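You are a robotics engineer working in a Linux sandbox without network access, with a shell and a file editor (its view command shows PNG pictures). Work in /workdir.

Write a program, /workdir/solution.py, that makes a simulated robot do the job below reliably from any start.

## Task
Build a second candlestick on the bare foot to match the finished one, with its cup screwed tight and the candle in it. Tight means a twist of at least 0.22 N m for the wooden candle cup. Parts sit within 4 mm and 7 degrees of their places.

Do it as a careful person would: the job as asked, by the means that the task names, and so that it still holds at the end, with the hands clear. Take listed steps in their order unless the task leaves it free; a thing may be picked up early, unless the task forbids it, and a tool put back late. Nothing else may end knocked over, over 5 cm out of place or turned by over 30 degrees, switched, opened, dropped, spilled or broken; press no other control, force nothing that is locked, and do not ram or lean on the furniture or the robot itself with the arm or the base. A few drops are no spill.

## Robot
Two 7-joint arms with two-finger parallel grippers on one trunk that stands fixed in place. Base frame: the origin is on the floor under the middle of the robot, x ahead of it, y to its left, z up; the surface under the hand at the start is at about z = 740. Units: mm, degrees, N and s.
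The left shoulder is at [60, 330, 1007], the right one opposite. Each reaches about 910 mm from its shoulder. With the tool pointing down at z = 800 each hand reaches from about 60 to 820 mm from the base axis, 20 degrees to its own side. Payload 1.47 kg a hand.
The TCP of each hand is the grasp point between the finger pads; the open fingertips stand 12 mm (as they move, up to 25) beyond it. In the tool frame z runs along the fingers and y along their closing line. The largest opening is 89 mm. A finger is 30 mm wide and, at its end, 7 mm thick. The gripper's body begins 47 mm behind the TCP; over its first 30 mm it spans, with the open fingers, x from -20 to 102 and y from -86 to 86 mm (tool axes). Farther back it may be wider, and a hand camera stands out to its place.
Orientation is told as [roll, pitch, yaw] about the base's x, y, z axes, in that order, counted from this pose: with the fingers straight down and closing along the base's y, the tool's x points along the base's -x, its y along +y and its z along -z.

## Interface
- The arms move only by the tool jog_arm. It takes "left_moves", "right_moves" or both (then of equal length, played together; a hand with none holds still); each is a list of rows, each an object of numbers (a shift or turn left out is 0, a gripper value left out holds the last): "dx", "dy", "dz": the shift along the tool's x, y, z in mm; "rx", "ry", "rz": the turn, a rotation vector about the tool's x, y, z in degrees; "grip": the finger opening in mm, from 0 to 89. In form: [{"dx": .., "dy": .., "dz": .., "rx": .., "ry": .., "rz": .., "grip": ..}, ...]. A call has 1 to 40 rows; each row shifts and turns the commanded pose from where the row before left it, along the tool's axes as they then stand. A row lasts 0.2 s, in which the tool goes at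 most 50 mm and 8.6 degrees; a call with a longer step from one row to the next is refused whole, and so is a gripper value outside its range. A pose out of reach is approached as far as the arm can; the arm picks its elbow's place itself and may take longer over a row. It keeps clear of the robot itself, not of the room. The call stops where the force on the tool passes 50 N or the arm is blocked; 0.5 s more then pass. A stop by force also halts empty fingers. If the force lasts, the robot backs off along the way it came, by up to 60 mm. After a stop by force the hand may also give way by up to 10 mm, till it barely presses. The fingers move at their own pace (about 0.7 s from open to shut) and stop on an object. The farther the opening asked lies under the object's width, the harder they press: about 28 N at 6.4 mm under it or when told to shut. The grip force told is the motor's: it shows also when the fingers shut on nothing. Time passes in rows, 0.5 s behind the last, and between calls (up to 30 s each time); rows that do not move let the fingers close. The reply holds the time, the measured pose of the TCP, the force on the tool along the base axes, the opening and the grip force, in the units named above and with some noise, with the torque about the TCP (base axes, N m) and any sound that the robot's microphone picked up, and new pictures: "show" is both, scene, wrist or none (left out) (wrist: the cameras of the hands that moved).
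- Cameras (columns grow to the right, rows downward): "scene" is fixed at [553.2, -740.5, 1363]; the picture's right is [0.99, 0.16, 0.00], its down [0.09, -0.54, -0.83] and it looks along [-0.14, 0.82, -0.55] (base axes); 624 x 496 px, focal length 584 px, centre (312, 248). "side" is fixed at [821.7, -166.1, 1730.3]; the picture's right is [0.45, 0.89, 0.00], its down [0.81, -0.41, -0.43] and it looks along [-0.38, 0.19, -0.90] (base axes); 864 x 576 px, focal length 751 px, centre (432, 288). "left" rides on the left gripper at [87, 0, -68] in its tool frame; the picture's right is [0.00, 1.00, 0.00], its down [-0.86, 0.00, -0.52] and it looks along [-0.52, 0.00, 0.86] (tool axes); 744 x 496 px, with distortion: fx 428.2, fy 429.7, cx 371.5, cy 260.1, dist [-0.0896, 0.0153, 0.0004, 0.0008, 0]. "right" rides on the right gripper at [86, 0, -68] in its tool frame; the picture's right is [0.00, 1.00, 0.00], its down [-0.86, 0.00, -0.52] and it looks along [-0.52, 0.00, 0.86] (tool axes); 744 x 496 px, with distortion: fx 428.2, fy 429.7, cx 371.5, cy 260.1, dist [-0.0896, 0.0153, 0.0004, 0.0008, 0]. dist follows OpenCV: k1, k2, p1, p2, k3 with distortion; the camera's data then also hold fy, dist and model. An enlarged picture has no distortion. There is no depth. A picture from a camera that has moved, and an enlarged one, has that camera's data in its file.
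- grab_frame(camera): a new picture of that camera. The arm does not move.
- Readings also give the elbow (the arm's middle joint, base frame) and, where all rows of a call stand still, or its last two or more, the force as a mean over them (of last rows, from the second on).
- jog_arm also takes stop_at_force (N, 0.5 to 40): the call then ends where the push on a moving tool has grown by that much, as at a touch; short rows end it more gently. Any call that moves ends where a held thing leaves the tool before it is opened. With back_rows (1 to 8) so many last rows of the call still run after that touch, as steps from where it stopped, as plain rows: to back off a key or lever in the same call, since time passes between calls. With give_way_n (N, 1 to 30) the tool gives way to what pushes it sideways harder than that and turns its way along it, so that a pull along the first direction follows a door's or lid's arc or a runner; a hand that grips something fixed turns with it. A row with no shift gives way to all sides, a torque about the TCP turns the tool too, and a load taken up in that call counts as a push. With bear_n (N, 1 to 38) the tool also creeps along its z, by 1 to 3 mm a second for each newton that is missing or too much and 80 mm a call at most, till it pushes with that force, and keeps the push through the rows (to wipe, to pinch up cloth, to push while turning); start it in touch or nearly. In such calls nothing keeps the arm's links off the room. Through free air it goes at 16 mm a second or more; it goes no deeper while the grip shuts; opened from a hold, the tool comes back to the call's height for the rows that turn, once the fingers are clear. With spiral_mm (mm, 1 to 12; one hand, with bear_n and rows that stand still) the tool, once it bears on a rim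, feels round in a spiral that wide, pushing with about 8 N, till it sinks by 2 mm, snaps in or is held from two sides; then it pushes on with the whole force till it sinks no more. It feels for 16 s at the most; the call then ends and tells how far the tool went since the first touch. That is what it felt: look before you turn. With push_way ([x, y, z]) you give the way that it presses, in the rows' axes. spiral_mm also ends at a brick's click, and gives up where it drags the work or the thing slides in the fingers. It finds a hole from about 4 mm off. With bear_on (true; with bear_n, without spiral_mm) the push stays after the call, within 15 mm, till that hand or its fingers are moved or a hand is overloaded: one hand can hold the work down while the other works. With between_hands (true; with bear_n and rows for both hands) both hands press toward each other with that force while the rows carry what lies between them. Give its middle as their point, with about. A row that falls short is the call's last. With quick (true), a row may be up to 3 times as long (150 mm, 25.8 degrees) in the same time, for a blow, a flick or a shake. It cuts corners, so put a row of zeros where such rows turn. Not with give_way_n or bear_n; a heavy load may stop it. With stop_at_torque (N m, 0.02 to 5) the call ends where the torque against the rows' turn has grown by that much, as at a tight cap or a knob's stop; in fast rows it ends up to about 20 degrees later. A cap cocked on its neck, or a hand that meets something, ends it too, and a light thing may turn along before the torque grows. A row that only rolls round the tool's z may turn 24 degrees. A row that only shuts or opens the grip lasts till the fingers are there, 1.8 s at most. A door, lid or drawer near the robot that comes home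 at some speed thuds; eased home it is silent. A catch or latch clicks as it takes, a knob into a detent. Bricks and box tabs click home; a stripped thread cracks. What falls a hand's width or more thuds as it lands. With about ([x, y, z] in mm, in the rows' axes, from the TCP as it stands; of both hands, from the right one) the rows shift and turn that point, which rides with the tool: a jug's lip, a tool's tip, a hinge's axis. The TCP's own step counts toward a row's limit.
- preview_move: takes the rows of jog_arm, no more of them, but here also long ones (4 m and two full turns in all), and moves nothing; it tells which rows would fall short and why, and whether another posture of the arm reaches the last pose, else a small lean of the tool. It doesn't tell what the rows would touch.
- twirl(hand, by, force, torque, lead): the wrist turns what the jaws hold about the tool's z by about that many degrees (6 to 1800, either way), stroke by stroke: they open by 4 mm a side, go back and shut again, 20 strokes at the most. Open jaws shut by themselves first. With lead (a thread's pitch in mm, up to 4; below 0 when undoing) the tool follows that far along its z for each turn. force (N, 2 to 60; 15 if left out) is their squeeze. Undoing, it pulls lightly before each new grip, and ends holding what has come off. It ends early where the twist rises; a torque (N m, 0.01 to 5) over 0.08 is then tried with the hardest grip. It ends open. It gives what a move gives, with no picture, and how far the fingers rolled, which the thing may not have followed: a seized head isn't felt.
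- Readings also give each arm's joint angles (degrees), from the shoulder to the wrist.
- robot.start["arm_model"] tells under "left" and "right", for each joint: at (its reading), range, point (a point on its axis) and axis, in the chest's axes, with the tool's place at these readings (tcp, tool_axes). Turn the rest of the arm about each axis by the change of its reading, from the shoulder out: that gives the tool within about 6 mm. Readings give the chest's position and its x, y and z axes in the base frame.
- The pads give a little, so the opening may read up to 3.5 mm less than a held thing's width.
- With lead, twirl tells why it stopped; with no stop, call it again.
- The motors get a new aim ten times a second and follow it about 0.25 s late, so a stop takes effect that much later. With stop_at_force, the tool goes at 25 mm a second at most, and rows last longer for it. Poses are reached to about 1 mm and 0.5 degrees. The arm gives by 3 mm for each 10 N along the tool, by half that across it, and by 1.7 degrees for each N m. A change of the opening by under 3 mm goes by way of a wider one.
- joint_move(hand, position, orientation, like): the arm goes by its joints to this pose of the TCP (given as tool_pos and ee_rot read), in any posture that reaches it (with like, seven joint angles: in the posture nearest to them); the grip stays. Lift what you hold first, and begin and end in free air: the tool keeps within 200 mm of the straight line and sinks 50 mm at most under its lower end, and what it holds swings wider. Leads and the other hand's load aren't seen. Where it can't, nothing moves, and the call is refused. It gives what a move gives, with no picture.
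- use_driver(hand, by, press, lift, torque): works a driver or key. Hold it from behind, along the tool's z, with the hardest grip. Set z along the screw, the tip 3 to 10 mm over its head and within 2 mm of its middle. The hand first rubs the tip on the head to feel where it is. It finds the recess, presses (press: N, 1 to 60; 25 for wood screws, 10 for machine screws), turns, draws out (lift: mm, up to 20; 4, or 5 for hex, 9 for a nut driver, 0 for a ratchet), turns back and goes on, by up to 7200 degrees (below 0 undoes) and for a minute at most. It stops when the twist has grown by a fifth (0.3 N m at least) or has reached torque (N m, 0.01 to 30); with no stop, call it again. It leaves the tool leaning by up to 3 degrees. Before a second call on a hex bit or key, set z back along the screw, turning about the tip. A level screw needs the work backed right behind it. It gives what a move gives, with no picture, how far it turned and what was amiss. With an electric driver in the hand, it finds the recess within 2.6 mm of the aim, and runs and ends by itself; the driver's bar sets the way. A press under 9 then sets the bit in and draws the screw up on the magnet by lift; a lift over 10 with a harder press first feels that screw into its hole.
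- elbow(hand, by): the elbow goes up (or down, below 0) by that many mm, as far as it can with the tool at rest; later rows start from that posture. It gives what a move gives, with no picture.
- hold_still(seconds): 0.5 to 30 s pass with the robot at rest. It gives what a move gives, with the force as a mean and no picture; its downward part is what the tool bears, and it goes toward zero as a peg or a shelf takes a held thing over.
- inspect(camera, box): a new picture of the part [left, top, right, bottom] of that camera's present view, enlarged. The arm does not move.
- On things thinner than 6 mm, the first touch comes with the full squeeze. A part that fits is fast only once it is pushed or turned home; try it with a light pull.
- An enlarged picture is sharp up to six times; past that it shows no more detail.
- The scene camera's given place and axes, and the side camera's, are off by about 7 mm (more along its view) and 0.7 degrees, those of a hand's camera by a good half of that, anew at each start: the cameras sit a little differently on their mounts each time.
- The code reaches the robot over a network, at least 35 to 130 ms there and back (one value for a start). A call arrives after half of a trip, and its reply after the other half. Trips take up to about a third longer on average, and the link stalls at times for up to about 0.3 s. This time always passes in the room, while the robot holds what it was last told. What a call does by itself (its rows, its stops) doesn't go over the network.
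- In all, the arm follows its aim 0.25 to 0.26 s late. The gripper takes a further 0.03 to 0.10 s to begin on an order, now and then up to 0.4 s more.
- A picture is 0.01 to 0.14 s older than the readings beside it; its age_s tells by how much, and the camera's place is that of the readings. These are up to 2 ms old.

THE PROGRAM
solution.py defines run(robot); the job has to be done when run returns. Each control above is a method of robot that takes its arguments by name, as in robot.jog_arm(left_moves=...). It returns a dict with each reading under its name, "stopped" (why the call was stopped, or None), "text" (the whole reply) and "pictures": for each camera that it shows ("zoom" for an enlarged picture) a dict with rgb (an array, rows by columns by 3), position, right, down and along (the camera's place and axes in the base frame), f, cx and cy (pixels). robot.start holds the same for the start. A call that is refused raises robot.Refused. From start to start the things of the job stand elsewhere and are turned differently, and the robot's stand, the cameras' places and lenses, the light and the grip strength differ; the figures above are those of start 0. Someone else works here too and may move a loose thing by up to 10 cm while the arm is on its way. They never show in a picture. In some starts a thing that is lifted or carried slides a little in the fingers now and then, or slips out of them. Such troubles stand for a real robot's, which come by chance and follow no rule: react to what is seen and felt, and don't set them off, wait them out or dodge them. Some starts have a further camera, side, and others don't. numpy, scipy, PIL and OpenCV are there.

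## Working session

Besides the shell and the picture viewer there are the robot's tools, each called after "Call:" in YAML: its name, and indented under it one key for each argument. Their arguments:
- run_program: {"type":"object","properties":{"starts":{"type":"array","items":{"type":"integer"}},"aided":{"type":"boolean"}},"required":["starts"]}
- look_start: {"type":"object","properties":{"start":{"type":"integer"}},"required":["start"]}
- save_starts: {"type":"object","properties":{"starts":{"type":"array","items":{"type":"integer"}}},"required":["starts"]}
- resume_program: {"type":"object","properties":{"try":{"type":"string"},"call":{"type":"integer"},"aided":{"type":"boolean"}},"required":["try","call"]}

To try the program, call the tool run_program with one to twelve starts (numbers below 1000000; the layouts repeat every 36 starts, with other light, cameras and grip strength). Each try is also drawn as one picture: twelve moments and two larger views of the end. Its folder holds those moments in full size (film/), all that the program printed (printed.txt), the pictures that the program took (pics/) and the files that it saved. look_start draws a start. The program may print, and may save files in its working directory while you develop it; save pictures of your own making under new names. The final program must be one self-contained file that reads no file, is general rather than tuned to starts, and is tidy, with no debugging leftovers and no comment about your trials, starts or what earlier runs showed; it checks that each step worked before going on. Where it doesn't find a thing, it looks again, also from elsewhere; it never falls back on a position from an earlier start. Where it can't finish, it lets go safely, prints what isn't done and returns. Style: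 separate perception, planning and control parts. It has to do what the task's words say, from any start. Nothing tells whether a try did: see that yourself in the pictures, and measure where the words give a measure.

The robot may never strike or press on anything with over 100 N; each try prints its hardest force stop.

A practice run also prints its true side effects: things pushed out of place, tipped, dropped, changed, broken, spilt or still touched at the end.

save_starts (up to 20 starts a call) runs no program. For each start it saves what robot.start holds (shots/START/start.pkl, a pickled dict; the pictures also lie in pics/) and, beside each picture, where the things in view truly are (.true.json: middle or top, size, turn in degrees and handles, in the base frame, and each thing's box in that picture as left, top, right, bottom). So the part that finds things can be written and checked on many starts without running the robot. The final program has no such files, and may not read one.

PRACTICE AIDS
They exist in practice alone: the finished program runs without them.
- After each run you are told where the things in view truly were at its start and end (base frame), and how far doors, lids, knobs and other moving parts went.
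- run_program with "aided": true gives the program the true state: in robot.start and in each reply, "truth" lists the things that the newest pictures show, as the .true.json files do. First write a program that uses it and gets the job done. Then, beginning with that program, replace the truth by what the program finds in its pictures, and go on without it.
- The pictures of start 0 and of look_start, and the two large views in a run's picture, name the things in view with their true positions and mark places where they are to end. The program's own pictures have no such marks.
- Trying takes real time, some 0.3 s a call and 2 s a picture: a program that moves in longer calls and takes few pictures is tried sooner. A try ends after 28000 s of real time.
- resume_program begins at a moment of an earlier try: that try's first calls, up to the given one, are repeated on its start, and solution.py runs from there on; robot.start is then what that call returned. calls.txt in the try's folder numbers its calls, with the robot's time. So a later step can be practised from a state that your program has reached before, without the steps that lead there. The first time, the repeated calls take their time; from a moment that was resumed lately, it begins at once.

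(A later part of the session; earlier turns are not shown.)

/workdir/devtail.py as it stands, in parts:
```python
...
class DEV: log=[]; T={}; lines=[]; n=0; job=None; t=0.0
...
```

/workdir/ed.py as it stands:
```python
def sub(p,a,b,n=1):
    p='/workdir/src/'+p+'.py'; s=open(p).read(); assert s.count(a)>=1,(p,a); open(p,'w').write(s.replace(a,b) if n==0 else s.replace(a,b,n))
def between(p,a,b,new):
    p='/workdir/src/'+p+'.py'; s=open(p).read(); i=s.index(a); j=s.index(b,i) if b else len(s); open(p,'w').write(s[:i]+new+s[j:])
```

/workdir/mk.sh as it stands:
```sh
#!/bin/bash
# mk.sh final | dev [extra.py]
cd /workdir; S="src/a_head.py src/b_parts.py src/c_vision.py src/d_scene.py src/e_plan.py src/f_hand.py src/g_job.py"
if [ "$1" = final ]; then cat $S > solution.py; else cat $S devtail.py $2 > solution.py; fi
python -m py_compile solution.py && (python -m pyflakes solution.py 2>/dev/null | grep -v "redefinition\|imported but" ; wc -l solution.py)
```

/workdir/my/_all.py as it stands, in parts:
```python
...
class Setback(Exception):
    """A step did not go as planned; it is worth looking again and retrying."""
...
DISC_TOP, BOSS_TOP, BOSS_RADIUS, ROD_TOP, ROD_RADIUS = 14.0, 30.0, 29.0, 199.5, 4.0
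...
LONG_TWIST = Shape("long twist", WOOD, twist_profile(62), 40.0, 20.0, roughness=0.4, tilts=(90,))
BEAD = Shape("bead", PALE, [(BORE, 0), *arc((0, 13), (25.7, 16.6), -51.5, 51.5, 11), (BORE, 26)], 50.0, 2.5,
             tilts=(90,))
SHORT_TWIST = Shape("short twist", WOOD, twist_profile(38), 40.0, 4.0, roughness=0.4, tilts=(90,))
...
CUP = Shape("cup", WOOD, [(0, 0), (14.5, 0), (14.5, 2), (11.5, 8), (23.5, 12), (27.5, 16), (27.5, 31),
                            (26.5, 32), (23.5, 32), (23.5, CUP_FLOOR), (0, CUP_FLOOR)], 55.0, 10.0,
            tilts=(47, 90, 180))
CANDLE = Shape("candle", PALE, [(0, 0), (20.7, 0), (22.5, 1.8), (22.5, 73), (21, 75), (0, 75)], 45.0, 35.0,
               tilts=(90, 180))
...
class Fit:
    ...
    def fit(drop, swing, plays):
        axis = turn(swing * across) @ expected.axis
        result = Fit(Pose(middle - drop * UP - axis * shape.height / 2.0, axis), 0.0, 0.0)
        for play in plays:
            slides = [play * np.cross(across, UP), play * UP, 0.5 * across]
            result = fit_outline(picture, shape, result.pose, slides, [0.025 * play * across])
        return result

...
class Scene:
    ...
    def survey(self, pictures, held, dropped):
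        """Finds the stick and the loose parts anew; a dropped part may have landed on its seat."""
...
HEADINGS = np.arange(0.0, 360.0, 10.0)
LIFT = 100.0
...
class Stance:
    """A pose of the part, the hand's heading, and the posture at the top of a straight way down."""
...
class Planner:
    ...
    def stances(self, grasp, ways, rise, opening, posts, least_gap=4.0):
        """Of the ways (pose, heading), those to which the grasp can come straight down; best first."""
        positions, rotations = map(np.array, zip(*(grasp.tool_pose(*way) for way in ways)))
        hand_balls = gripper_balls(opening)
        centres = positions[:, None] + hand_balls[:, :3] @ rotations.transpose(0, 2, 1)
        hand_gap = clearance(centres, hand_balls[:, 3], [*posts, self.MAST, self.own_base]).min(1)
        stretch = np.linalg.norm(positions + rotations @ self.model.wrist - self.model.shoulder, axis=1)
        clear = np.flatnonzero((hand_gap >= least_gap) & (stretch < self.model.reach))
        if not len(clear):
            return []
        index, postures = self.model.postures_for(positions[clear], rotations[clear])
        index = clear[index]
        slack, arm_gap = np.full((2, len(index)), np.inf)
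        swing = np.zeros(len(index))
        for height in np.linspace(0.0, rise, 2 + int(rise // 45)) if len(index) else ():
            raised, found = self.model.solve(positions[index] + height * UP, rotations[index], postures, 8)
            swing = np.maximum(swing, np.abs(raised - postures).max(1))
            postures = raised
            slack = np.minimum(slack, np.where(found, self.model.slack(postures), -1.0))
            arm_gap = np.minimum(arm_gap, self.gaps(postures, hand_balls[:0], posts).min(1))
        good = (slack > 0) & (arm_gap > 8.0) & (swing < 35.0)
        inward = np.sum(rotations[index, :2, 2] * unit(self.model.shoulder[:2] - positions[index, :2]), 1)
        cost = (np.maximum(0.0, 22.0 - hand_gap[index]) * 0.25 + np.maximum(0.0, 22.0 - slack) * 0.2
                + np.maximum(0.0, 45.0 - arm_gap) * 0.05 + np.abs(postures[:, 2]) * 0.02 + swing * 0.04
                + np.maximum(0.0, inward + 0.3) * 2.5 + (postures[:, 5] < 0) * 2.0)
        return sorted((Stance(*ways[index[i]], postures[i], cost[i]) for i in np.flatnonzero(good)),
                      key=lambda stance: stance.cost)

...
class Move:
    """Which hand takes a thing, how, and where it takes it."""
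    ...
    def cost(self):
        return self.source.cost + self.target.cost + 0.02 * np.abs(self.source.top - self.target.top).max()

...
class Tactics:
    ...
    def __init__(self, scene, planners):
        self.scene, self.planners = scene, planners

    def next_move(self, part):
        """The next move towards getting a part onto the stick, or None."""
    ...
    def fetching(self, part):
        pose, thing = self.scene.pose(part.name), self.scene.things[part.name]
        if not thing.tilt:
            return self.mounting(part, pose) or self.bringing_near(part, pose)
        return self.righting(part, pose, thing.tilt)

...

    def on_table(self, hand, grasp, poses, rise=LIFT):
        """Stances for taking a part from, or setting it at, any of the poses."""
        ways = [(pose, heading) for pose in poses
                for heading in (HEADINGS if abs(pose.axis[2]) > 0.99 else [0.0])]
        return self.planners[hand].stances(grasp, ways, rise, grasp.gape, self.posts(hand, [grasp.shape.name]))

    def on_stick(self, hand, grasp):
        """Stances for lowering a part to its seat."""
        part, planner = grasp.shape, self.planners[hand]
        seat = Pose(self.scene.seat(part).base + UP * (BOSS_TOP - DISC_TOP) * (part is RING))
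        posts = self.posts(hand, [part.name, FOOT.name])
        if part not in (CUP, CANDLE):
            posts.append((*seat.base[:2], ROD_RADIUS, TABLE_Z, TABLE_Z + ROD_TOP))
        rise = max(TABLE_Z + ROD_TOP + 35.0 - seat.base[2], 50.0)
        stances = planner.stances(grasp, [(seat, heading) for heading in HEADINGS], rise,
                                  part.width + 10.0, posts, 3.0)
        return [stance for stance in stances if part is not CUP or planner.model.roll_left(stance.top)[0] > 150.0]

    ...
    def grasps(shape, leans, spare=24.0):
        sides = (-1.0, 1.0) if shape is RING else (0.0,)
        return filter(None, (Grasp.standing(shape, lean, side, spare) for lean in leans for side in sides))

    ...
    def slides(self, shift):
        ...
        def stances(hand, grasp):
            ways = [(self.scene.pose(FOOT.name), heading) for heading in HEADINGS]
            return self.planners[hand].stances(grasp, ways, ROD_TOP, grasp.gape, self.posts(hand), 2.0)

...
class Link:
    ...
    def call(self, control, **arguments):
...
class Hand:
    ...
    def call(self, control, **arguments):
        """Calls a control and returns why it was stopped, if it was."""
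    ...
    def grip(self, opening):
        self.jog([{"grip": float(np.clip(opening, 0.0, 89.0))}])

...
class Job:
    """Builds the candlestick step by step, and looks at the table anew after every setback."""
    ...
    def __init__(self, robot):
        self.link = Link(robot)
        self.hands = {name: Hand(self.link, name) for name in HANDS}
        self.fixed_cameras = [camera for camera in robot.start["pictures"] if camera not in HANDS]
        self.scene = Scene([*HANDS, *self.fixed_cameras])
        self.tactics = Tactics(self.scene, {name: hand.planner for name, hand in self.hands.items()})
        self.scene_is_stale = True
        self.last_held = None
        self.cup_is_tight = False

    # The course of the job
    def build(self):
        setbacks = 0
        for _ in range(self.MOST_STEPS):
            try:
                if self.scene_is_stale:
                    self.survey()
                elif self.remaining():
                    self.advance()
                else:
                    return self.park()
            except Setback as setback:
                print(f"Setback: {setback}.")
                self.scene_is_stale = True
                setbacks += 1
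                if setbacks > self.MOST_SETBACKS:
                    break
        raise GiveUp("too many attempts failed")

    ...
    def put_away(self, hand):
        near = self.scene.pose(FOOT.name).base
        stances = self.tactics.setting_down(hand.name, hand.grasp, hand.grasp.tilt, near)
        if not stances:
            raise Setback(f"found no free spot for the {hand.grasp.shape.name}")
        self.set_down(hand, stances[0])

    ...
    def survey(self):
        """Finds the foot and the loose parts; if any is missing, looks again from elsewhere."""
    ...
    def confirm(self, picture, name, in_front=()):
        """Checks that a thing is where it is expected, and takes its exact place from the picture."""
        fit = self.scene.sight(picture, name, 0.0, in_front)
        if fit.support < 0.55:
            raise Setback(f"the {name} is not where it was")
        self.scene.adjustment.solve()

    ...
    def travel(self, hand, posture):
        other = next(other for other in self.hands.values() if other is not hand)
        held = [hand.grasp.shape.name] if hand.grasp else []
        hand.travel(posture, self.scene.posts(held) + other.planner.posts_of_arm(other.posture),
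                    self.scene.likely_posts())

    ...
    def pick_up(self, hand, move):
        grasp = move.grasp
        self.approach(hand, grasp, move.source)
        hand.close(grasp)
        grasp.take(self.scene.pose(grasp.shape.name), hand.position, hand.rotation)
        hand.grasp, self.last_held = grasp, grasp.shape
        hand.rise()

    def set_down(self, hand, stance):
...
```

```bash
cd /workdir && python - <<'EOF'
import re,glob,collections,numpy as np
for pre in ('024','025'):
    D=collections.defaultdict(list)
    for f in sorted(glob.glob(f'runs/{pre}*/trace.txt')):
        phase=None;k=0
        for l in open(f):
            m=re.search(r'(APPROACH|MOUNT|SCREW) ?(\w*)',l)
            if m: phase=m.group(1)[:2]+m.group(2);k=0
            m=re.search(r'FIT (.*) sup ([\d.]+) vis ([\d.]+) shift \[(.*?)\]',l)
            if m:
                k+=1; D[phase,k if phase!='SC' else 0,m.group(1)].append((float(m.group(2)),float(m.group(4).split()[2])))
    print(pre)
    for key,v in D.items():
        v=np.array(v)
        if len(v)>5 and (np.sort(v[:,0])[1]<0.8 or key[0][:2]=='MO' and key[2]!='foot'): print('  ',key,np.sort(v[:,0])[:4],'dz %.1f..%.1f'%(v[:,1].min(),v[:,1].max()))
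EOF
```

```text
024
   ('MOring', 2, 'ring') [0.99 0.99 0.99 0.99] dz -1.8..-0.3
   ('APbell', 1, 'bell') [0.65 0.7  0.71 0.71] dz 0.2..1.2
   ('MObell', 2, 'bell') [0.83 0.86 0.86 0.87] dz -0.5..0.5
   ('MOlong', 2, 'long twist') [0.86 0.87 0.89 0.91] dz -1.9..0.6
   ('APbead', 1, 'bead') [0.07 0.39 0.73 0.77] dz 0.1..1.5
   ('MObead', 2, 'bead') [0.82 0.9  0.92 0.92] dz 0.3..0.9
   ('MOshort', 2, 'short twist') [0.92 0.94 0.95 0.96] dz -1.1..-0.0
   ('APcollar', 1, 'collar') [0.77 0.77 0.78 0.78] dz -0.1..1.0
   ('MOcollar', 1, 'foot') [0.77 0.78 0.83 0.83] dz -0.8..0.1
   ('MOcollar', 2, 'collar') [0.91 0.91 0.92 0.92] dz -0.2..0.6
   ('APcup', 1, 'cup') [0.71 0.74 0.75 0.78] dz -2.3..3.5
   ('APcup', 2, 'cup') [0.76 0.79 0.79 0.81] dz -2.3..1.8
   ('MOcup', 2, 'cup') [0.47 0.73 0.76 0.76] dz 0.9..9.2
   ('MOcup', 3, 'foot') [0.74 0.75 0.76 0.76] dz -0.9..3.4
   ('SC', 0, 'foot') [0.71 0.74 0.75 0.75] dz -1.1..3.1
   ('MOcandle', 2, 'candle') [0.94 0.98 0.98 0.98] dz -0.7..0.2
025
   ('MOring', 3, 'ring') [0.99 0.99 0.99 0.99] dz -1.6..0.9
   ('APbell', 1, 'bell') [0.03 0.62 0.69 0.69] dz -0.7..1.4
   ('APbell', 2, 'bell') [0.78 0.79 0.81 0.81] dz -0.4..0.7
   ('MObell', 3, 'bell') [0.82 0.86 0.88 0.88] dz -0.3..0.9
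   ('MOlong', 3, 'long twist') [0.86 0.89 0.89 0.9 ] dz -1.4..0.1
   ('APbead', 1, 'bead') [0.1  0.65 0.67 0.69] dz -0.0..1.7
   ('MObead', 3, 'bead') [0.83 0.85 0.88 0.89] dz 0.4..1.2
   ('MOshort', 2, 'foot') [0.69 0.75 0.75 0.79] dz -0.2..1.0
   ('MOshort', 3, 'short twist') [0.89 0.9  0.94 0.95] dz -1.1..0.2
   ('APcollar', 1, 'collar') [0.77 0.77 0.77 0.77] dz 0.0..0.8
   ('MOcollar', 1, 'foot') [0.78 0.78 0.8  0.81] dz -0.8..0.2
   ('MOcollar', 3, 'collar') [0.89 0.9  0.91 0.92] dz -0.4..0.5
   ('APcup', 1, 'cup') [0.69 0.7  0.74 0.74] dz -2.1..3.4
   ('APcup', 2, 'cup') [0.75 0.76 0.79 0.8 ] dz -2.0..1.9
   ('MOcup', 3, 'cup') [0.74 0.76 0.76 0.76] dz 1.0..6.6
   ('SC', 0, 'foot') [0.73 0.73 0.73 0.73] dz -1.2..2.7
   ('MOcandle', 2, 'foot') [0.74 0.77 0.83 0.85] dz -1.0..0.9
   ('MOcandle', 3, 'candle') [0.96 0.96 0.98 0.98] dz -0.6..0.3
```

```bash
cd /workdir && cat > /tmp/e5.py <<'EOF'
from ed import *
sub('e_plan','''        self.scene, self.planners = scene, planners
''','''        self.scene, self.planners = scene, planners
        self.failures = []
''')
sub('e_plan','''    def on_table(self, hand, grasp, poses, rise=LIFT):''','''    def stances(self, hand, *demands):
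        """The planner's stances, with those put back that are like one in which a step failed."""
        stances = self.planners[hand].stances(*demands)
        for stance, (its_hand, posture) in itertools.product(stances, self.failures):
            stance.cost += 3.0 * (its_hand == hand and np.abs(stance.top - posture).max() < 25.0)
        return sorted(stances, key=lambda stance: stance.cost)

    def on_table(self, hand, grasp, poses, rise=LIFT):''')
sub('e_plan','return self.planners[hand].stances(grasp, ways, rise, grasp.gape,','return self.stances(hand, grasp, ways, rise, grasp.gape,')
sub('e_plan','''        stances = planner.stances(grasp, [(seat, heading) for heading in HEADINGS], rise,
                                  part.width + 10.0, posts, 3.0)''','''        stances = self.stances(hand, grasp, [(seat, heading) for heading in HEADINGS], rise,
                               part.width + 10.0, posts, 3.0)''')
sub('e_plan','return self.planners[hand].stances(grasp, ways, ROD_TOP,','return self.stances(hand, grasp, ways, ROD_TOP,')
sub('e_plan','''        return sorted((Stance(*ways[index[i]], postures[i], cost[i]) for i in np.flatnonzero(good)),
                      key=lambda stance: stance.cost)''','''        return [Stance(*ways[index[i]], postures[i], cost[i]) for i in np.flatnonzero(good)]''')
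sub('e_plan','those to which the grasp can come straight down; best first."""','those to which the grasp can come straight down."""')
sub('e_plan','''"""The planner's stances, with those put back that are like one in which a step failed."""''','''"""The planner's stances, best first; one in which a step has failed counts as worse."""''')
sub('g_job','''                self.scene_is_stale = True
                setbacks += 1
                if setbacks > self.MOST_SETBACKS:''','''                self.scene_is_stale = True
                self.tactics.failures.append(self.last_goal)
                if len(self.tactics.failures) > self.MOST_SETBACKS:''')
sub('g_job','''        setbacks = 0
''','')
sub('g_job','''        self.last_held = None
''','''        self.last_held = None
        self.last_goal = None, None
''')
sub('g_job','''        held = [hand.grasp.shape.name] if hand.grasp else []
''','''        held = [hand.grasp.shape.name] if hand.grasp else []
        self.last_goal = hand.name, posture
''')
sub('g_job','if fit.support < 0.55:','if fit.support < 0.52:')
EOF
python /tmp/e5.py; cat > x_drop.py <<'EOF'

def experiment(robot):
    job=Job(robot); S=job.scene; T=job.tactics; job.survey()
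    def state(part):
        t=DEV.T[part.name]; return f"{t.get('tilt')}"
    def take(part,leans):
        pose=S.pose(part.name)
        for grasp,hand in itertools.product(list(T.grasps(part,leans)),job.hands.values()):
            src=T.on_table(hand.name,grasp,[pose])
            if src:
                job.pick_up(hand,Move(hand.name,grasp,src[0],src[0])); return hand
        raise Setback('no grasp')
    parts=[CUP,CANDLE,LONG_TWIST,BEAD,SHORT_TWIST]
    for part in parts:
        try:
            if job.scene_is_stale: job.survey()
            if part.name not in S.things or S.things[part.name].tilt: continue
            hand=take(part,(0,40) if part is CUP else (40,)); hand.grasp=None; hand.grip(hand.opening+5); hand.call('hold_still',seconds=2.0); job.scene_is_stale=True
        except Setback as e:
            print('setup',part.name,e); job.scene_is_stale=True
        out=[part.name]
        for i in range(7):
            try:
                if job.scene_is_stale: job.survey()
                th=S.things.get(part.name); out.append(f'seen {th and th.tilt} true {state(part)};')
                if job.laden_hand: job.put_away(job.laden_hand); continue
                if not th: out.append(str(DEV.T[part.name]['centre'])); print(*out); return
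                if not th.tilt: break
                move=T.fetching(part)
                if not move: out.append('NO MOVE'); break
                if move.grasp.width!=part.width: out.append('endwise')
                h=job.hands[move.hand]; job.pick_up(h,move); job.set_down(h,move.target); job.scene_is_stale=True
            except Setback as e: out.append(f'[{e}]'); job.scene_is_stale=True; T.failures.append(job.last_goal)
        print(*out)
EOF
./mk.sh dev x_drop.py; OMP_NUM_THREADS=1 python t_plan.py 4 29 31
```

```text
1958 solution.py
4 [foot r40[-18.  30.]] ri:l40/5 be:r40/4 lo:r40/1 be:l40/2 sh:r40/1 co:r40/1 cu:l0/5 ca:l40/1 10s
29 [foot l55[-35.  61.]] ri:l40/6 be:l40/2 lo:l40/2 be:l40/1 sh:l40/1 co:l40/1 [cup l40[-192.  164.]] cu:l0/5 ca:l40/2 12s
31 ri:l40/5 be:r40/2 lo:r40/2 be:r40/1 [foot r55[-12.  22.]] sh:r55/8 co:r40/1 cu:r0/4 ca:r40/1 9s
```

Call:
run_program:
  starts: [108,109,111,113,114,115,116,117,118,119,122,123]
  aided: true

```text
start 108: the program ran to its end; ended at 857 s after 534 calls; force stops 0; side effects: cs long on the floor; picture: runs/026_start108/film.png
truly, at the start (base frame, mm): candlestick foot middle [596.0, 72.0, 840.0], turned 93.0 degrees; boxwood ring middle [798.0, 161.0, 748.0], turned -39.0 degrees; turned bell middle [426.0, -200.0, 750.0], turned -64.0 degrees; long twist middle [387.0, 185.0, 771.0], turned 81.0 degrees; wooden bead middle [508.0, 250.0, 753.0], turned -7.0 degrees; short twist middle [576.0, -104.0, 759.0], turned -95.0 degrees; wooden collar middle [470.0, 105.0, 746.0], turned 114.0 degrees; small pillar candle middle [728.0, -6.0, 777.0], turned 127.0 degrees; wooden candle cup middle [595.0, 188.0, 756.0], turned -14.0 degrees; finished candlestick middle [848.0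, 0.0, 881.0], turned -90.0 degrees
truly, at the end (base frame, mm): candlestick foot middle [596.0, 72.0, 840.0], turned 93.0 degrees; boxwood ring middle [798.0, 161.0, 748.0], turned -39.0 degrees; turned bell middle [426.0, -200.0, 750.0], turned -64.0 degrees; long twist middle [214.0, 556.0, 19.0], turned -104.0 degrees; wooden bead middle [508.0, 250.0, 753.0], turned -7.0 degrees; short twist middle [576.0, -104.0, 759.0], turned -95.0 degrees; wooden collar middle [470.0, 105.0, 746.0], turned 114.0 degrees; small pillar candle middle [451.0, -29.0, 777.0], turned -161.0 degrees; wooden candle cup middle [596.0, 187.0, 756.0], turned -13.0 degrees
cup seen 0.0 true 0;
candle seen 90 true 90; endwise seen 90 true 90; seen 0.0 true 0;
long twist seen None true 90; [214.0, 556.0, 19.0]
END t 857.1 calls 534 cpu 249 left ['put the ring on', 'put the bell on', 'put the long twist on', 'put the bead on', 'put the short twist on', 'put the collar on', 'put the cup on', 'put the candle on', 'screw the cup tight']

start 109: the program ran to its end; ended at 773 s after 499 calls; force stops 0; side effects: none; picture: runs/026_start109/film.png
truly, at the start (base frame, mm): candlestick foot middle [633.0, 52.0, 840.0], turned 35.0 degrees; boxwood ring middle [387.0, -73.0, 748.0], turned -116.0 degrees; turned bell middle [451.0, -363.0, 750.0], turned -66.0 degrees; long twist middle [508.0, 42.0, 771.0], turned -20.0 degrees; wooden bead middle [556.0, 248.0, 753.0], turned -32.0 degrees; short twist middle [633.0, -155.0, 759.0], turned 159.0 degrees; wooden collar middle [378.0, 39.0, 746.0], turned -169.0 degrees; small pillar candle middle [428.0, -268.0, 777.0], turned 30.0 degrees; wooden candle cup middle [324.0, -189.0, 756.0], turned 92.0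 degrees; finished candlestick middle [748.0, -150.0, 881.0], turned -90.0 degrees; wood stain tin middle [818.0, -390.0, 799.0], turned -70.0 degrees
truly, at the end (base frame, mm): candlestick foot middle [633.0, 52.0, 840.0], turned 35.0 degrees; boxwood ring middle [387.0, -73.0, 748.0], turned -116.0 degrees; turned bell middle [451.0, -363.0, 750.0], turned -66.0 degrees; long twist middle [480.0, 87.0, 771.0], turned 144.0 degrees; wooden bead middle [575.0, 194.0, 753.0], turned 82.0 degrees; short twist middle [666.0, -187.0, 759.0], turned -175.0 degrees; wooden collar middle [378.0, 39.0, 746.0], turned -169.0 degrees; small pillar candle middle [420.0, -262.0, 777.0], turned 36.0 degrees; wooden candle cup middle [321.0, -193.0, 756.0], turned 83.0 degrees
cup seen 0.0 true 0;
candle seen 0.0 true 0;
long twist seen 90 true 90; seen 0.0 true 180;
bead seen 0.0 true 180;
short twist seen 0.0 true 0;
END t 773.3 calls 499 cpu 207 left ['put the ring on', 'put the bell on', 'put the long twist on', 'put the bead on', 'put the short twist on', 'put the collar on', 'put the cup on', 'put the candle on', 'screw the cup tight']

start 111: the program ran to its end; ended at 740 s after 489 calls; force stops 0; side effects: none; picture: runs/026_start111/film.png
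truly, at the start (base frame, mm): candlestick foot middle [461.0, -101.0, 840.0], turned -122.0 degrees; boxwood ring middle [729.0, 123.0, 748.0], turned 119.0 degrees; turned bell middle [457.0, -253.0, 750.0], turned 37.0 degrees; long twist middle [685.0, 270.0, 771.0], turned -117.0 degrees; wooden bead middle [429.0, 317.0, 753.0], turned 113.0 degrees; short twist middle [738.0, -227.0, 759.0], turned 158.0 degrees; wooden collar middle [516.0, 79.0, 746.0], turned 63.0 degrees; small pillar candle middle [629.0, -71.0, 777.0], turned -179.0 degrees; wooden candle cup middle [625.0, -251.0, 756.0], turned 129.0 degrees
truly, at the end (base frame, mm): candlestick foot middle [461.0, -101.0, 840.0], turned -122.0 degrees; boxwood ring middle [729.0, 123.0, 748.0], turned 119.0 degrees; turned bell middle [457.0, -253.0, 750.0], turned 37.0 degrees; long twist middle [684.0, 271.0, 771.0], turned -133.0 degrees; wooden bead middle [428.0, 314.0, 753.0], turned 113.0 degrees; short twist middle [737.0, -228.0, 759.0], turned 156.0 degrees; wooden collar middle [516.0, 79.0, 746.0], turned 63.0 degrees; small pillar candle middle [540.0, 209.0, 777.0], turned -70.0 degrees; wooden candle cup middle [571.0, -289.0, 756.0], turned 123.0 degrees
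setup cup the cup is not where it was
cup seen 0.0 true 0;
candle seen 90 true 90; seen 0.0 true 0;
setup long twist the long twist slipped out of the left hand
long twist seen 0.0 true 0;
bead seen 0.0 true 0;
short twist seen 0.0 true 0;
END t 739.9 calls 489 cpu 209 left ['put the ring on', 'put the bell on', 'put the long twist on', 'put the bead on', 'put the short twist on', 'put the collar on', 'put the cup on', 'put the candle on', 'screw the cup tight']

start 113: the program ran to its end; ended at 803 s after 498 calls; force stops 0; side effects: none; picture: runs/026_start113/film.png
truly, at the start (base frame, mm): candlestick foot middle [575.0, 144.0, 840.0], turned 7.0 degrees; boxwood ring middle [650.0, 302.0, 748.0], turned -67.0 degrees; turned bell middle [635.0, -268.0, 750.0], turned 112.0 degrees; long twist middle [542.0, 272.0, 771.0], turned -23.0 degrees; wooden bead middle [720.0, -10.0, 753.0], turned 7.0 degrees; short twist middle [460.0, -102.0, 759.0], turned 69.0 degrees; wooden collar middle [545.0, -82.0, 746.0], turned 130.0 degrees; small pillar candle middle [407.0, -214.0, 777.0], turned 67.0 degrees; wooden candle cup middle [569.0, 17.0, 756.0], turned -177.0 degrees
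truly, at the end (base frame, mm): candlestick foot middle [575.0, 144.0, 840.0], turned 7.0 degrees; boxwood ring middle [658.0, 314.0, 748.0], turned -66.0 degrees; turned bell middle [635.0, -268.0, 750.0], turned 112.0 degrees; long twist middle [449.0, 30.0, 771.0], turned 83.0 degrees; wooden bead middle [720.0, -10.0, 753.0], turned -2.0 degrees; short twist middle [467.0, -56.0, 759.0], turned 34.0 degrees; wooden collar middle [545.0, -82.0, 746.0], turned 130.0 degrees; small pillar candle middle [412.0, -213.0, 777.0], turned 67.0 degrees; wooden candle cup middle [569.0, 15.0, 756.0], turned 177.0 degrees
cup seen 0.0 true 0;
candle seen 0.0 true 0;
long twist seen 90 true 90; seen 0.0 true 0;
bead seen 0.0 true 0;
short twist seen 0.0 true 0;
END t 803.2 calls 498 cpu 216 left ['put the ring on', 'put the bell on', 'put the long twist on', 'put the bead on', 'put the short twist on', 'put the collar on', 'put the cup on', 'put the candle on', 'screw the cup tight']

start 114: the program ran to its end; ended at 1052 s after 662 calls; force stops 0; side effects: none; picture: runs/026_start114/film.png
truly, at the start (base frame, mm): candlestick foot middle [547.0, -3.0, 840.0], turned 174.0 degrees; boxwood ring middle [539.0, 218.0, 748.0], turned 58.0 degrees; turned bell middle [430.0, 14.0, 750.0], turned -121.0 degrees; long twist middle [690.0, 47.0, 771.0], turned 173.0 degrees; wooden bead middle [731.0, 341.0, 753.0], turned -24.0 degrees; short twist middle [644.0, -138.0, 759.0], turned -69.0 degrees; wooden collar middle [808.0, 76.0, 746.0], turned 165.0 degrees; small pillar candle middle [528.0, -236.0, 777.0], turned 164.0 degrees; wooden candle cup middle [467.0, -149.0, 756.0], turned 1.0 degrees; finished candlestick middle [848.0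, -50.0, 881.0], turned -90.0 degrees
truly, at the end (base frame, mm): 
cup seen 0.0 true 0;
candle seen 90 true 90; [the candle slipped out of the left hand] seen 90 true 90; seen 0.0 true 0;
long twist seen 90 true 90; seen 0.0 true 179;
bead seen 0.0 true 0;
short twist seen 0.0 true 0;
END t 1052.3 calls 662 cpu 297 left ['put the ring on', 'put the bell on', 'put the long twist on', 'put the bead on', 'put the short twist on', 'put the collar on', 'put the cup on', 'put the candle on', 'screw the cup tight']

start 115: the program ran to its end; ended at 889 s after 584 calls; force stops 0; side effects: none; picture: runs/026_start115/film.png
truly, at the start (base frame, mm): candlestick foot middle [558.0, -84.0, 840.0], turned 89.0 degrees; boxwood ring middle [746.0, 77.0, 748.0], turned 114.0 degrees; turned bell middle [610.0, -345.0, 750.0], turned -106.0 degrees; long twist middle [652.0, 219.0, 771.0], turned 174.0 degrees; wooden bead middle [425.0, 3.0, 753.0], turned 149.0 degrees; short twist middle [646.0, -226.0, 759.0], turned -131.0 degrees; wooden collar middle [559.0, 51.0, 746.0], turned -49.0 degrees; small pillar candle middle [446.0, -313.0, 777.0], turned -160.0 degrees; wooden candle cup middle [767.0, -316.0, 756.0], turned 143.0 degrees
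truly, at the end (base frame, mm): candlestick foot middle [558.0, -84.0, 840.0], turned 89.0 degrees; boxwood ring middle [746.0, 77.0, 748.0], turned 114.0 degrees; turned bell middle [610.0, -345.0, 750.0], turned -106.0 degrees; long twist middle [648.0, 218.0, 771.0], turned 171.0 degrees; wooden bead middle [422.0, 3.0, 753.0], turned 153.0 degrees; short twist middle [582.0, -193.0, 759.0], turned 138.0 degrees; wooden collar middle [559.0, 51.0, 746.0], turned -49.0 degrees; small pillar candle middle [481.0, -331.0, 777.0], turned -98.0 degrees; wooden candle cup middle [517.0, -207.0, 760.0], turned -171.0 degrees
cup seen 180 true 180; seen 0.0 true 47;
candle seen 90 true 90; seen 0.0 true 0;
long twist seen 0.0 true 0;
bead seen 0.0 true 0;
short twist seen 0.0 true 180;
END t 888.5 calls 584 cpu 231 left ['put the ring on', 'put the bell on', 'put the long twist on', 'put the bead on', 'put the short twist on', 'put the collar on', 'put the cup on', 'put the candle on', 'screw the cup tight']

start 116: the program ran to its end; ended at 636 s after 420 calls; force stops 0; side effects: none; picture: runs/026_start116/film.png
truly, at the start (base frame, mm): candlestick foot middle [654.0, -34.0, 840.0], turned 107.0 degrees; boxwood ring middle [501.0, 82.0, 748.0], turned -172.0 degrees; turned bell middle [583.0, -317.0, 750.0], turned -140.0 degrees; long twist middle [707.0, 128.0, 771.0], turned -134.0 degrees; wooden bead middle [733.0, -171.0, 753.0], turned 163.0 degrees; short twist middle [456.0, -88.0, 759.0], turned 82.0 degrees; wooden collar middle [607.0, 135.0, 746.0], turned -117.0 degrees; small pillar candle middle [750.0, -283.0, 777.0], turned -174.0 degrees; wooden candle cup middle [522.0, -176.0, 756.0], turned -116.0 degrees
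truly, at the end (base frame, mm): candlestick foot middle [654.0, -34.0, 840.0], turned 107.0 degrees; boxwood ring middle [501.0, 82.0, 748.0], turned -172.0 degrees; turned bell middle [583.0, -317.0, 750.0], turned -140.0 degrees; long twist middle [707.0, 128.0, 771.0], turned -147.0 degrees; wooden bead middle [730.0, -170.0, 753.0], turned 172.0 degrees; short twist middle [456.0, -88.0, 759.0], turned 82.0 degrees; wooden collar middle [607.0, 135.0, 746.0], turned -117.0 degrees; small pillar candle middle [746.0, -280.0, 777.0], turned -175.0 degrees; wooden candle cup middle [523.0, -174.0, 756.0], turned -110.0 degrees
cup seen 0.0 true 0;
candle seen 0.0 true 0;
long twist seen 0.0 true 0;
bead seen 0.0 true 0;
short twist seen 0.0 true 0;
END t 636.0 calls 420 cpu 175 left ['put the ring on', 'put the bell on', 'put the long twist on', 'put the bead on', 'put the short twist on', 'put the collar on', 'put the cup on', 'put the candle on', 'screw the cup tight']

start 117: the program ran to its end; ended at 1154 s after 745 calls; force stops 0; side effects: none; picture: runs/026_start117/film.png
truly, at the start (base frame, mm): candlestick foot middle [613.0, -12.0, 840.0], turned 21.0 degrees; boxwood ring middle [832.0, 1.0, 748.0], turned 34.0 degrees; turned bell middle [405.0, 2.0, 750.0], turned -172.0 degrees; long twist middle [861.0, 117.0, 771.0], turned -81.0 degrees; wooden bead middle [670.0, 265.0, 753.0], turned 73.0 degrees; short twist middle [511.0, 88.0, 759.0], turned 66.0 degrees; wooden collar middle [675.0, 140.0, 746.0], turned -126.0 degrees; small pillar candle middle [406.0, -165.0, 777.0], turned -60.0 degrees; wooden candle cup middle [635.0, -248.0, 756.0], turned -46.0 degrees; finished candlestick middle [776.0,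 -210.0, 881.0], turned -135.0 degrees; wood stain tin middle [656.0, -430.0, 799.0], turned -115.0 degrees
truly, at the end (base frame, mm): candlestick foot middle [613.0, -12.0, 840.0], turned 21.0 degrees; boxwood ring middle [831.0, -6.0, 748.0], turned 36.0 degrees; turned bell middle [405.0, 2.0, 750.0], turned -172.0 degrees; long twist middle [329.0, -89.0, 771.0], turned 110.0 degrees; wooden bead middle [752.0, 185.0, 753.0], turned 23.0 degrees; short twist middle [510.0, 89.0, 759.0], turned 73.0 degrees; wooden collar middle [675.0, 140.0, 746.0], turned -126.0 degrees; small pillar candle middle [412.0, -165.0, 777.0], turned -64.0 degrees; wooden candle cup middle [571.0, -268.0, 756.0], turned 49.0 degrees; wood stain tin middle [656.0, -430.0, 799.0], turned -115.0 degrees
cup seen 47 true 47; seen 0.0 true 0;
candle seen 0.0 true 0;
long twist seen 90 true 90; endwise seen 90 true 90; seen 0.0 true 0;
bead seen 0.0 true 180;
short twist seen 90 true 90; seen 0.0 true 0;
END t 1153.9 calls 745 cpu 319 left ['put the ring on', 'put the bell on', 'put the long twist on', 'put the bead on', 'put the short twist on', 'put the collar on', 'put the cup on', 'put the candle on', 'screw the cup tight']

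start 118: the program ran to its end; ended at 893 s after 576 calls; force stops 0; side effects: none; picture: runs/026_start118/film.png
truly, at the start (base frame, mm): candlestick foot middle [494.0, 98.0, 840.0], turned 91.0 degrees; boxwood ring middle [510.0, -46.0, 748.0], turned 8.0 degrees; turned bell middle [683.0, -5.0, 750.0], turned 140.0 degrees; long twist middle [401.0, 265.0, 771.0], turned 119.0 degrees; wooden bead middle [561.0, 263.0, 753.0], turned -106.0 degrees; short twist middle [622.0, 117.0, 759.0], turned 167.0 degrees; wooden collar middle [592.0, 347.0, 746.0], turned -66.0 degrees; small pillar candle middle [675.0, -219.0, 777.0], turned 42.0 degrees; wooden candle cup middle [644.0, -103.0, 756.0], turned -7.0 degrees
truly, at the end (base frame, mm): candlestick foot middle [494.0, 98.0, 840.0], turned 91.0 degrees; boxwood ring middle [510.0, -46.0, 748.0], turned 8.0 degrees; turned bell middle [683.0, -5.0, 750.0], turned 140.0 degrees; long twist middle [382.0, 204.0, 771.0], turned 121.0 degrees; wooden bead middle [575.0, 144.0, 753.0], turned -148.0 degrees; short twist middle [660.0, -209.0, 759.0], turned -83.0 degrees; wooden collar middle [592.0, 347.0, 746.0], turned -66.0 degrees; small pillar candle middle [539.0, -215.0, 778.0], turned 35.0 degrees; wooden candle cup middle [641.0, -96.0, 756.0], turned 3.0 degrees
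cup seen 0.0 true 0;
candle seen 90 true 90; seen 0.0 true 0;
setup long twist the long twist is not where it was
long twist seen 0.0 true 0;
bead seen 0.0 true 0;
short twist seen 90 true 90; seen 0.0 true 180;
END t 892.9 calls 576 cpu 252 left ['put the ring on', 'put the bell on', 'put the long twist on', 'put the bead on', 'put the short twist on', 'put the collar on', 'put the cup on', 'put the candle on', 'screw the cup tight']

start 119: the program ran to its end; ended at 764 s after 486 calls; force stops 0; side effects: none; picture: runs/026_start119/film.png
truly, at the start (base frame, mm): candlestick foot middle [624.0, 29.0, 840.0], turned 120.0 degrees; boxwood ring middle [673.0, 244.0, 748.0], turned -39.0 degrees; turned bell middle [549.0, -229.0, 750.0], turned 101.0 degrees; long twist middle [435.0, 84.0, 771.0], turned -81.0 degrees; wooden bead middle [456.0, 195.0, 753.0], turned -88.0 degrees; short twist middle [478.0, -5.0, 759.0], turned 129.0 degrees; wooden collar middle [760.0, 373.0, 746.0], turned -54.0 degrees; small pillar candle middle [472.0, -102.0, 777.0], turned -111.0 degrees; wooden candle cup middle [639.0, -214.0, 756.0], turned 7.0 degrees
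truly, at the end (base frame, mm): 
cup seen 0.0 true 0;
candle seen 0.0 true 0;
long twist seen 90 true 90; seen 0.0 true 179;
setup bead the bead is not where it was
bead seen 0.0 true 0;
short twist seen 0.0 true 0;
END t 764.1 calls 486 cpu 227 left ['put the ring on', 'put the bell on', 'put the long twist on', 'put the bead on', 'put the short twist on', 'put the collar on', 'put the cup on', 'put the candle on', 'screw the cup tight']

start 122: the program ran to its end; ended at 677 s after 448 calls; force stops 0; side effects: cs short is still touched; picture: runs/026_start122/film.png
truly, at the start (base frame, mm): candlestick foot middle [441.0, 41.0, 840.0], turned -95.0 degrees; boxwood ring middle [679.0, 183.0, 748.0], turned -170.0 degrees; turned bell middle [431.0, -95.0, 750.0], turned -138.0 degrees; long twist middle [443.0, 238.0, 771.0], turned 147.0 degrees; wooden bead middle [616.0, 335.0, 753.0], turned 145.0 degrees; short twist middle [624.0, -13.0, 759.0], turned -21.0 degrees; wooden collar middle [552.0, 94.0, 746.0], turned -103.0 degrees; small pillar candle middle [721.0, -41.0, 777.0], turned -103.0 degrees; wooden candle cup middle [574.0, -247.0, 756.0], turned -141.0 degrees
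truly, at the end (base frame, mm): candlestick foot middle [441.0, 41.0, 840.0], turned -95.0 degrees; boxwood ring middle [679.0, 183.0, 748.0], turned -170.0 degrees; turned bell middle [431.0, -95.0, 750.0], turned -138.0 degrees; long twist middle [443.0, 240.0, 771.0], turned 143.0 degrees; wooden bead middle [494.0, 304.0, 753.0], turned 86.0 degrees; short twist middle [573.0, 48.0, 858.0], turned 50.0 degrees; wooden collar middle [552.0, 94.0, 746.0], turned -103.0 degrees; small pillar candle middle [719.0, -39.0, 777.0], turned -99.0 degrees; wooden candle cup middle [575.0, -247.0, 756.0], turned -135.0 degrees; finished candlestick middle [848.0, -50.0, 881.0], turned -90.0 degrees
cup seen 0.0 true 0;
candle seen 0.0 true 0;
long twist seen 0.0 true 0;
bead seen 0.0 true 180;
short twist seen 90 true 90; [joint_move was refused: it found no way there; nothing moved] [joint_move was refused: it found no way there; nothing moved] [joint_move was refused: it found no way there; nothing moved] [joint_move was refused: it found no way there; nothing moved] [joint_move was refused: it found no way there; nothing moved] [joint_move was refused: it found no way there; nothing moved] [joint_move was refused: it found no way there; nothing moved]
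END t 677.4 calls 441 cpu 182 left ['put the ring on', 'put the bell on', 'put the long twist on', 'put the bead on', 'put the short twist on', 'put the collar on', 'put the cup on', 'put the candle on', 'screw the cup tight']

start 123: the program ran to its end; ended at 641 s after 421 calls; force stops 0; side effects: none; picture: runs/026_start123/film.png
truly, at the start (base frame, mm): candlestick foot middle [607.0, -45.0, 840.0], turned -20.0 degrees; boxwood ring middle [781.0, 38.0, 748.0], turned -178.0 degrees; turned bell middle [454.0, -140.0, 750.0], turned 118.0 degrees; long twist middle [784.0, 181.0, 771.0], turned 30.0 degrees; wooden bead middle [648.0, 207.0, 753.0], turned 0.0 degrees; short twist middle [693.0, -173.0, 759.0], turned -85.0 degrees; wooden collar middle [506.0, 186.0, 746.0], turned -101.0 degrees; small pillar candle middle [668.0, -271.0, 777.0], turned -54.0 degrees; wooden candle cup middle [550.0, -220.0, 756.0], turned 115.0 degrees
truly, at the end (base frame, mm): candlestick foot middle [607.0, -45.0, 840.0], turned -20.0 degrees; boxwood ring middle [781.0, 38.0, 748.0], turned -178.0 degrees; turned bell middle [454.0, -140.0, 750.0], turned 118.0 degrees; long twist middle [782.0, 179.0, 771.0], turned 27.0 degrees; wooden bead middle [647.0, 207.0, 753.0], turned 3.0 degrees; short twist middle [694.0, -172.0, 759.0], turned -99.0 degrees; wooden collar middle [506.0, 186.0, 746.0], turned -101.0 degrees; small pillar candle middle [669.0, -268.0, 777.0], turned -58.0 degrees; wooden candle cup middle [549.0, -217.0, 756.0], turned 113.0 degrees
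cup seen 0.0 true 0;
candle seen 0.0 true 0;
long twist seen 0.0 true 0;
bead seen 0.0 true 0;
short twist seen 0.0 true 0;
END t 640.7 calls 421 cpu 172 left ['put the ring on', 'put the bell on', 'put the long twist on', 'put the bead on', 'put the short twist on', 'put the collar on', 'put the cup on', 'put the candle on', 'screw the cup tight']
```

```bash
cd /workdir && wc -l src/*.py && ls runs 2>/dev/null | tail -5; ls
```

```text
   49 src/a_head.py
  113 src/b_parts.py
  315 src/c_vision.py
  376 src/d_scene.py
  511 src/e_plan.py
  153 src/f_hand.py
  342 src/g_job.py
 1859 total
026_start117
026_start118
026_start119
026_start122
026_start123
__pycache__
dev.py
devlib.py
devtail.py
ed.py
exp.py
exp2.py
exp3.py
exp4.py
mk.sh
montage.py
my
pics
replay.py
runs
shots
solution.py
src
start0
t_ba.py
t_cover.py
t_cover2.py
t_cup.py
t_dbg.py
t_edge.py
t_entry.py
t_fit.py
t_h2.py
t_h3.py
t_h4.py
t_hold.py
t_off.py
t_one.py
t_over.py
t_plan.py
t_prof.py
t_rect.py
t_res.py
t_res2.py
t_res3.py
t_res4.py
t_right.py
t_ring.py
t_search.py
t_seat.py
t_table.py
t_tone.py
t_view.py
t_why.py
t_wick.py
tools_truth.py
x_drop.py
x_tight.py
```

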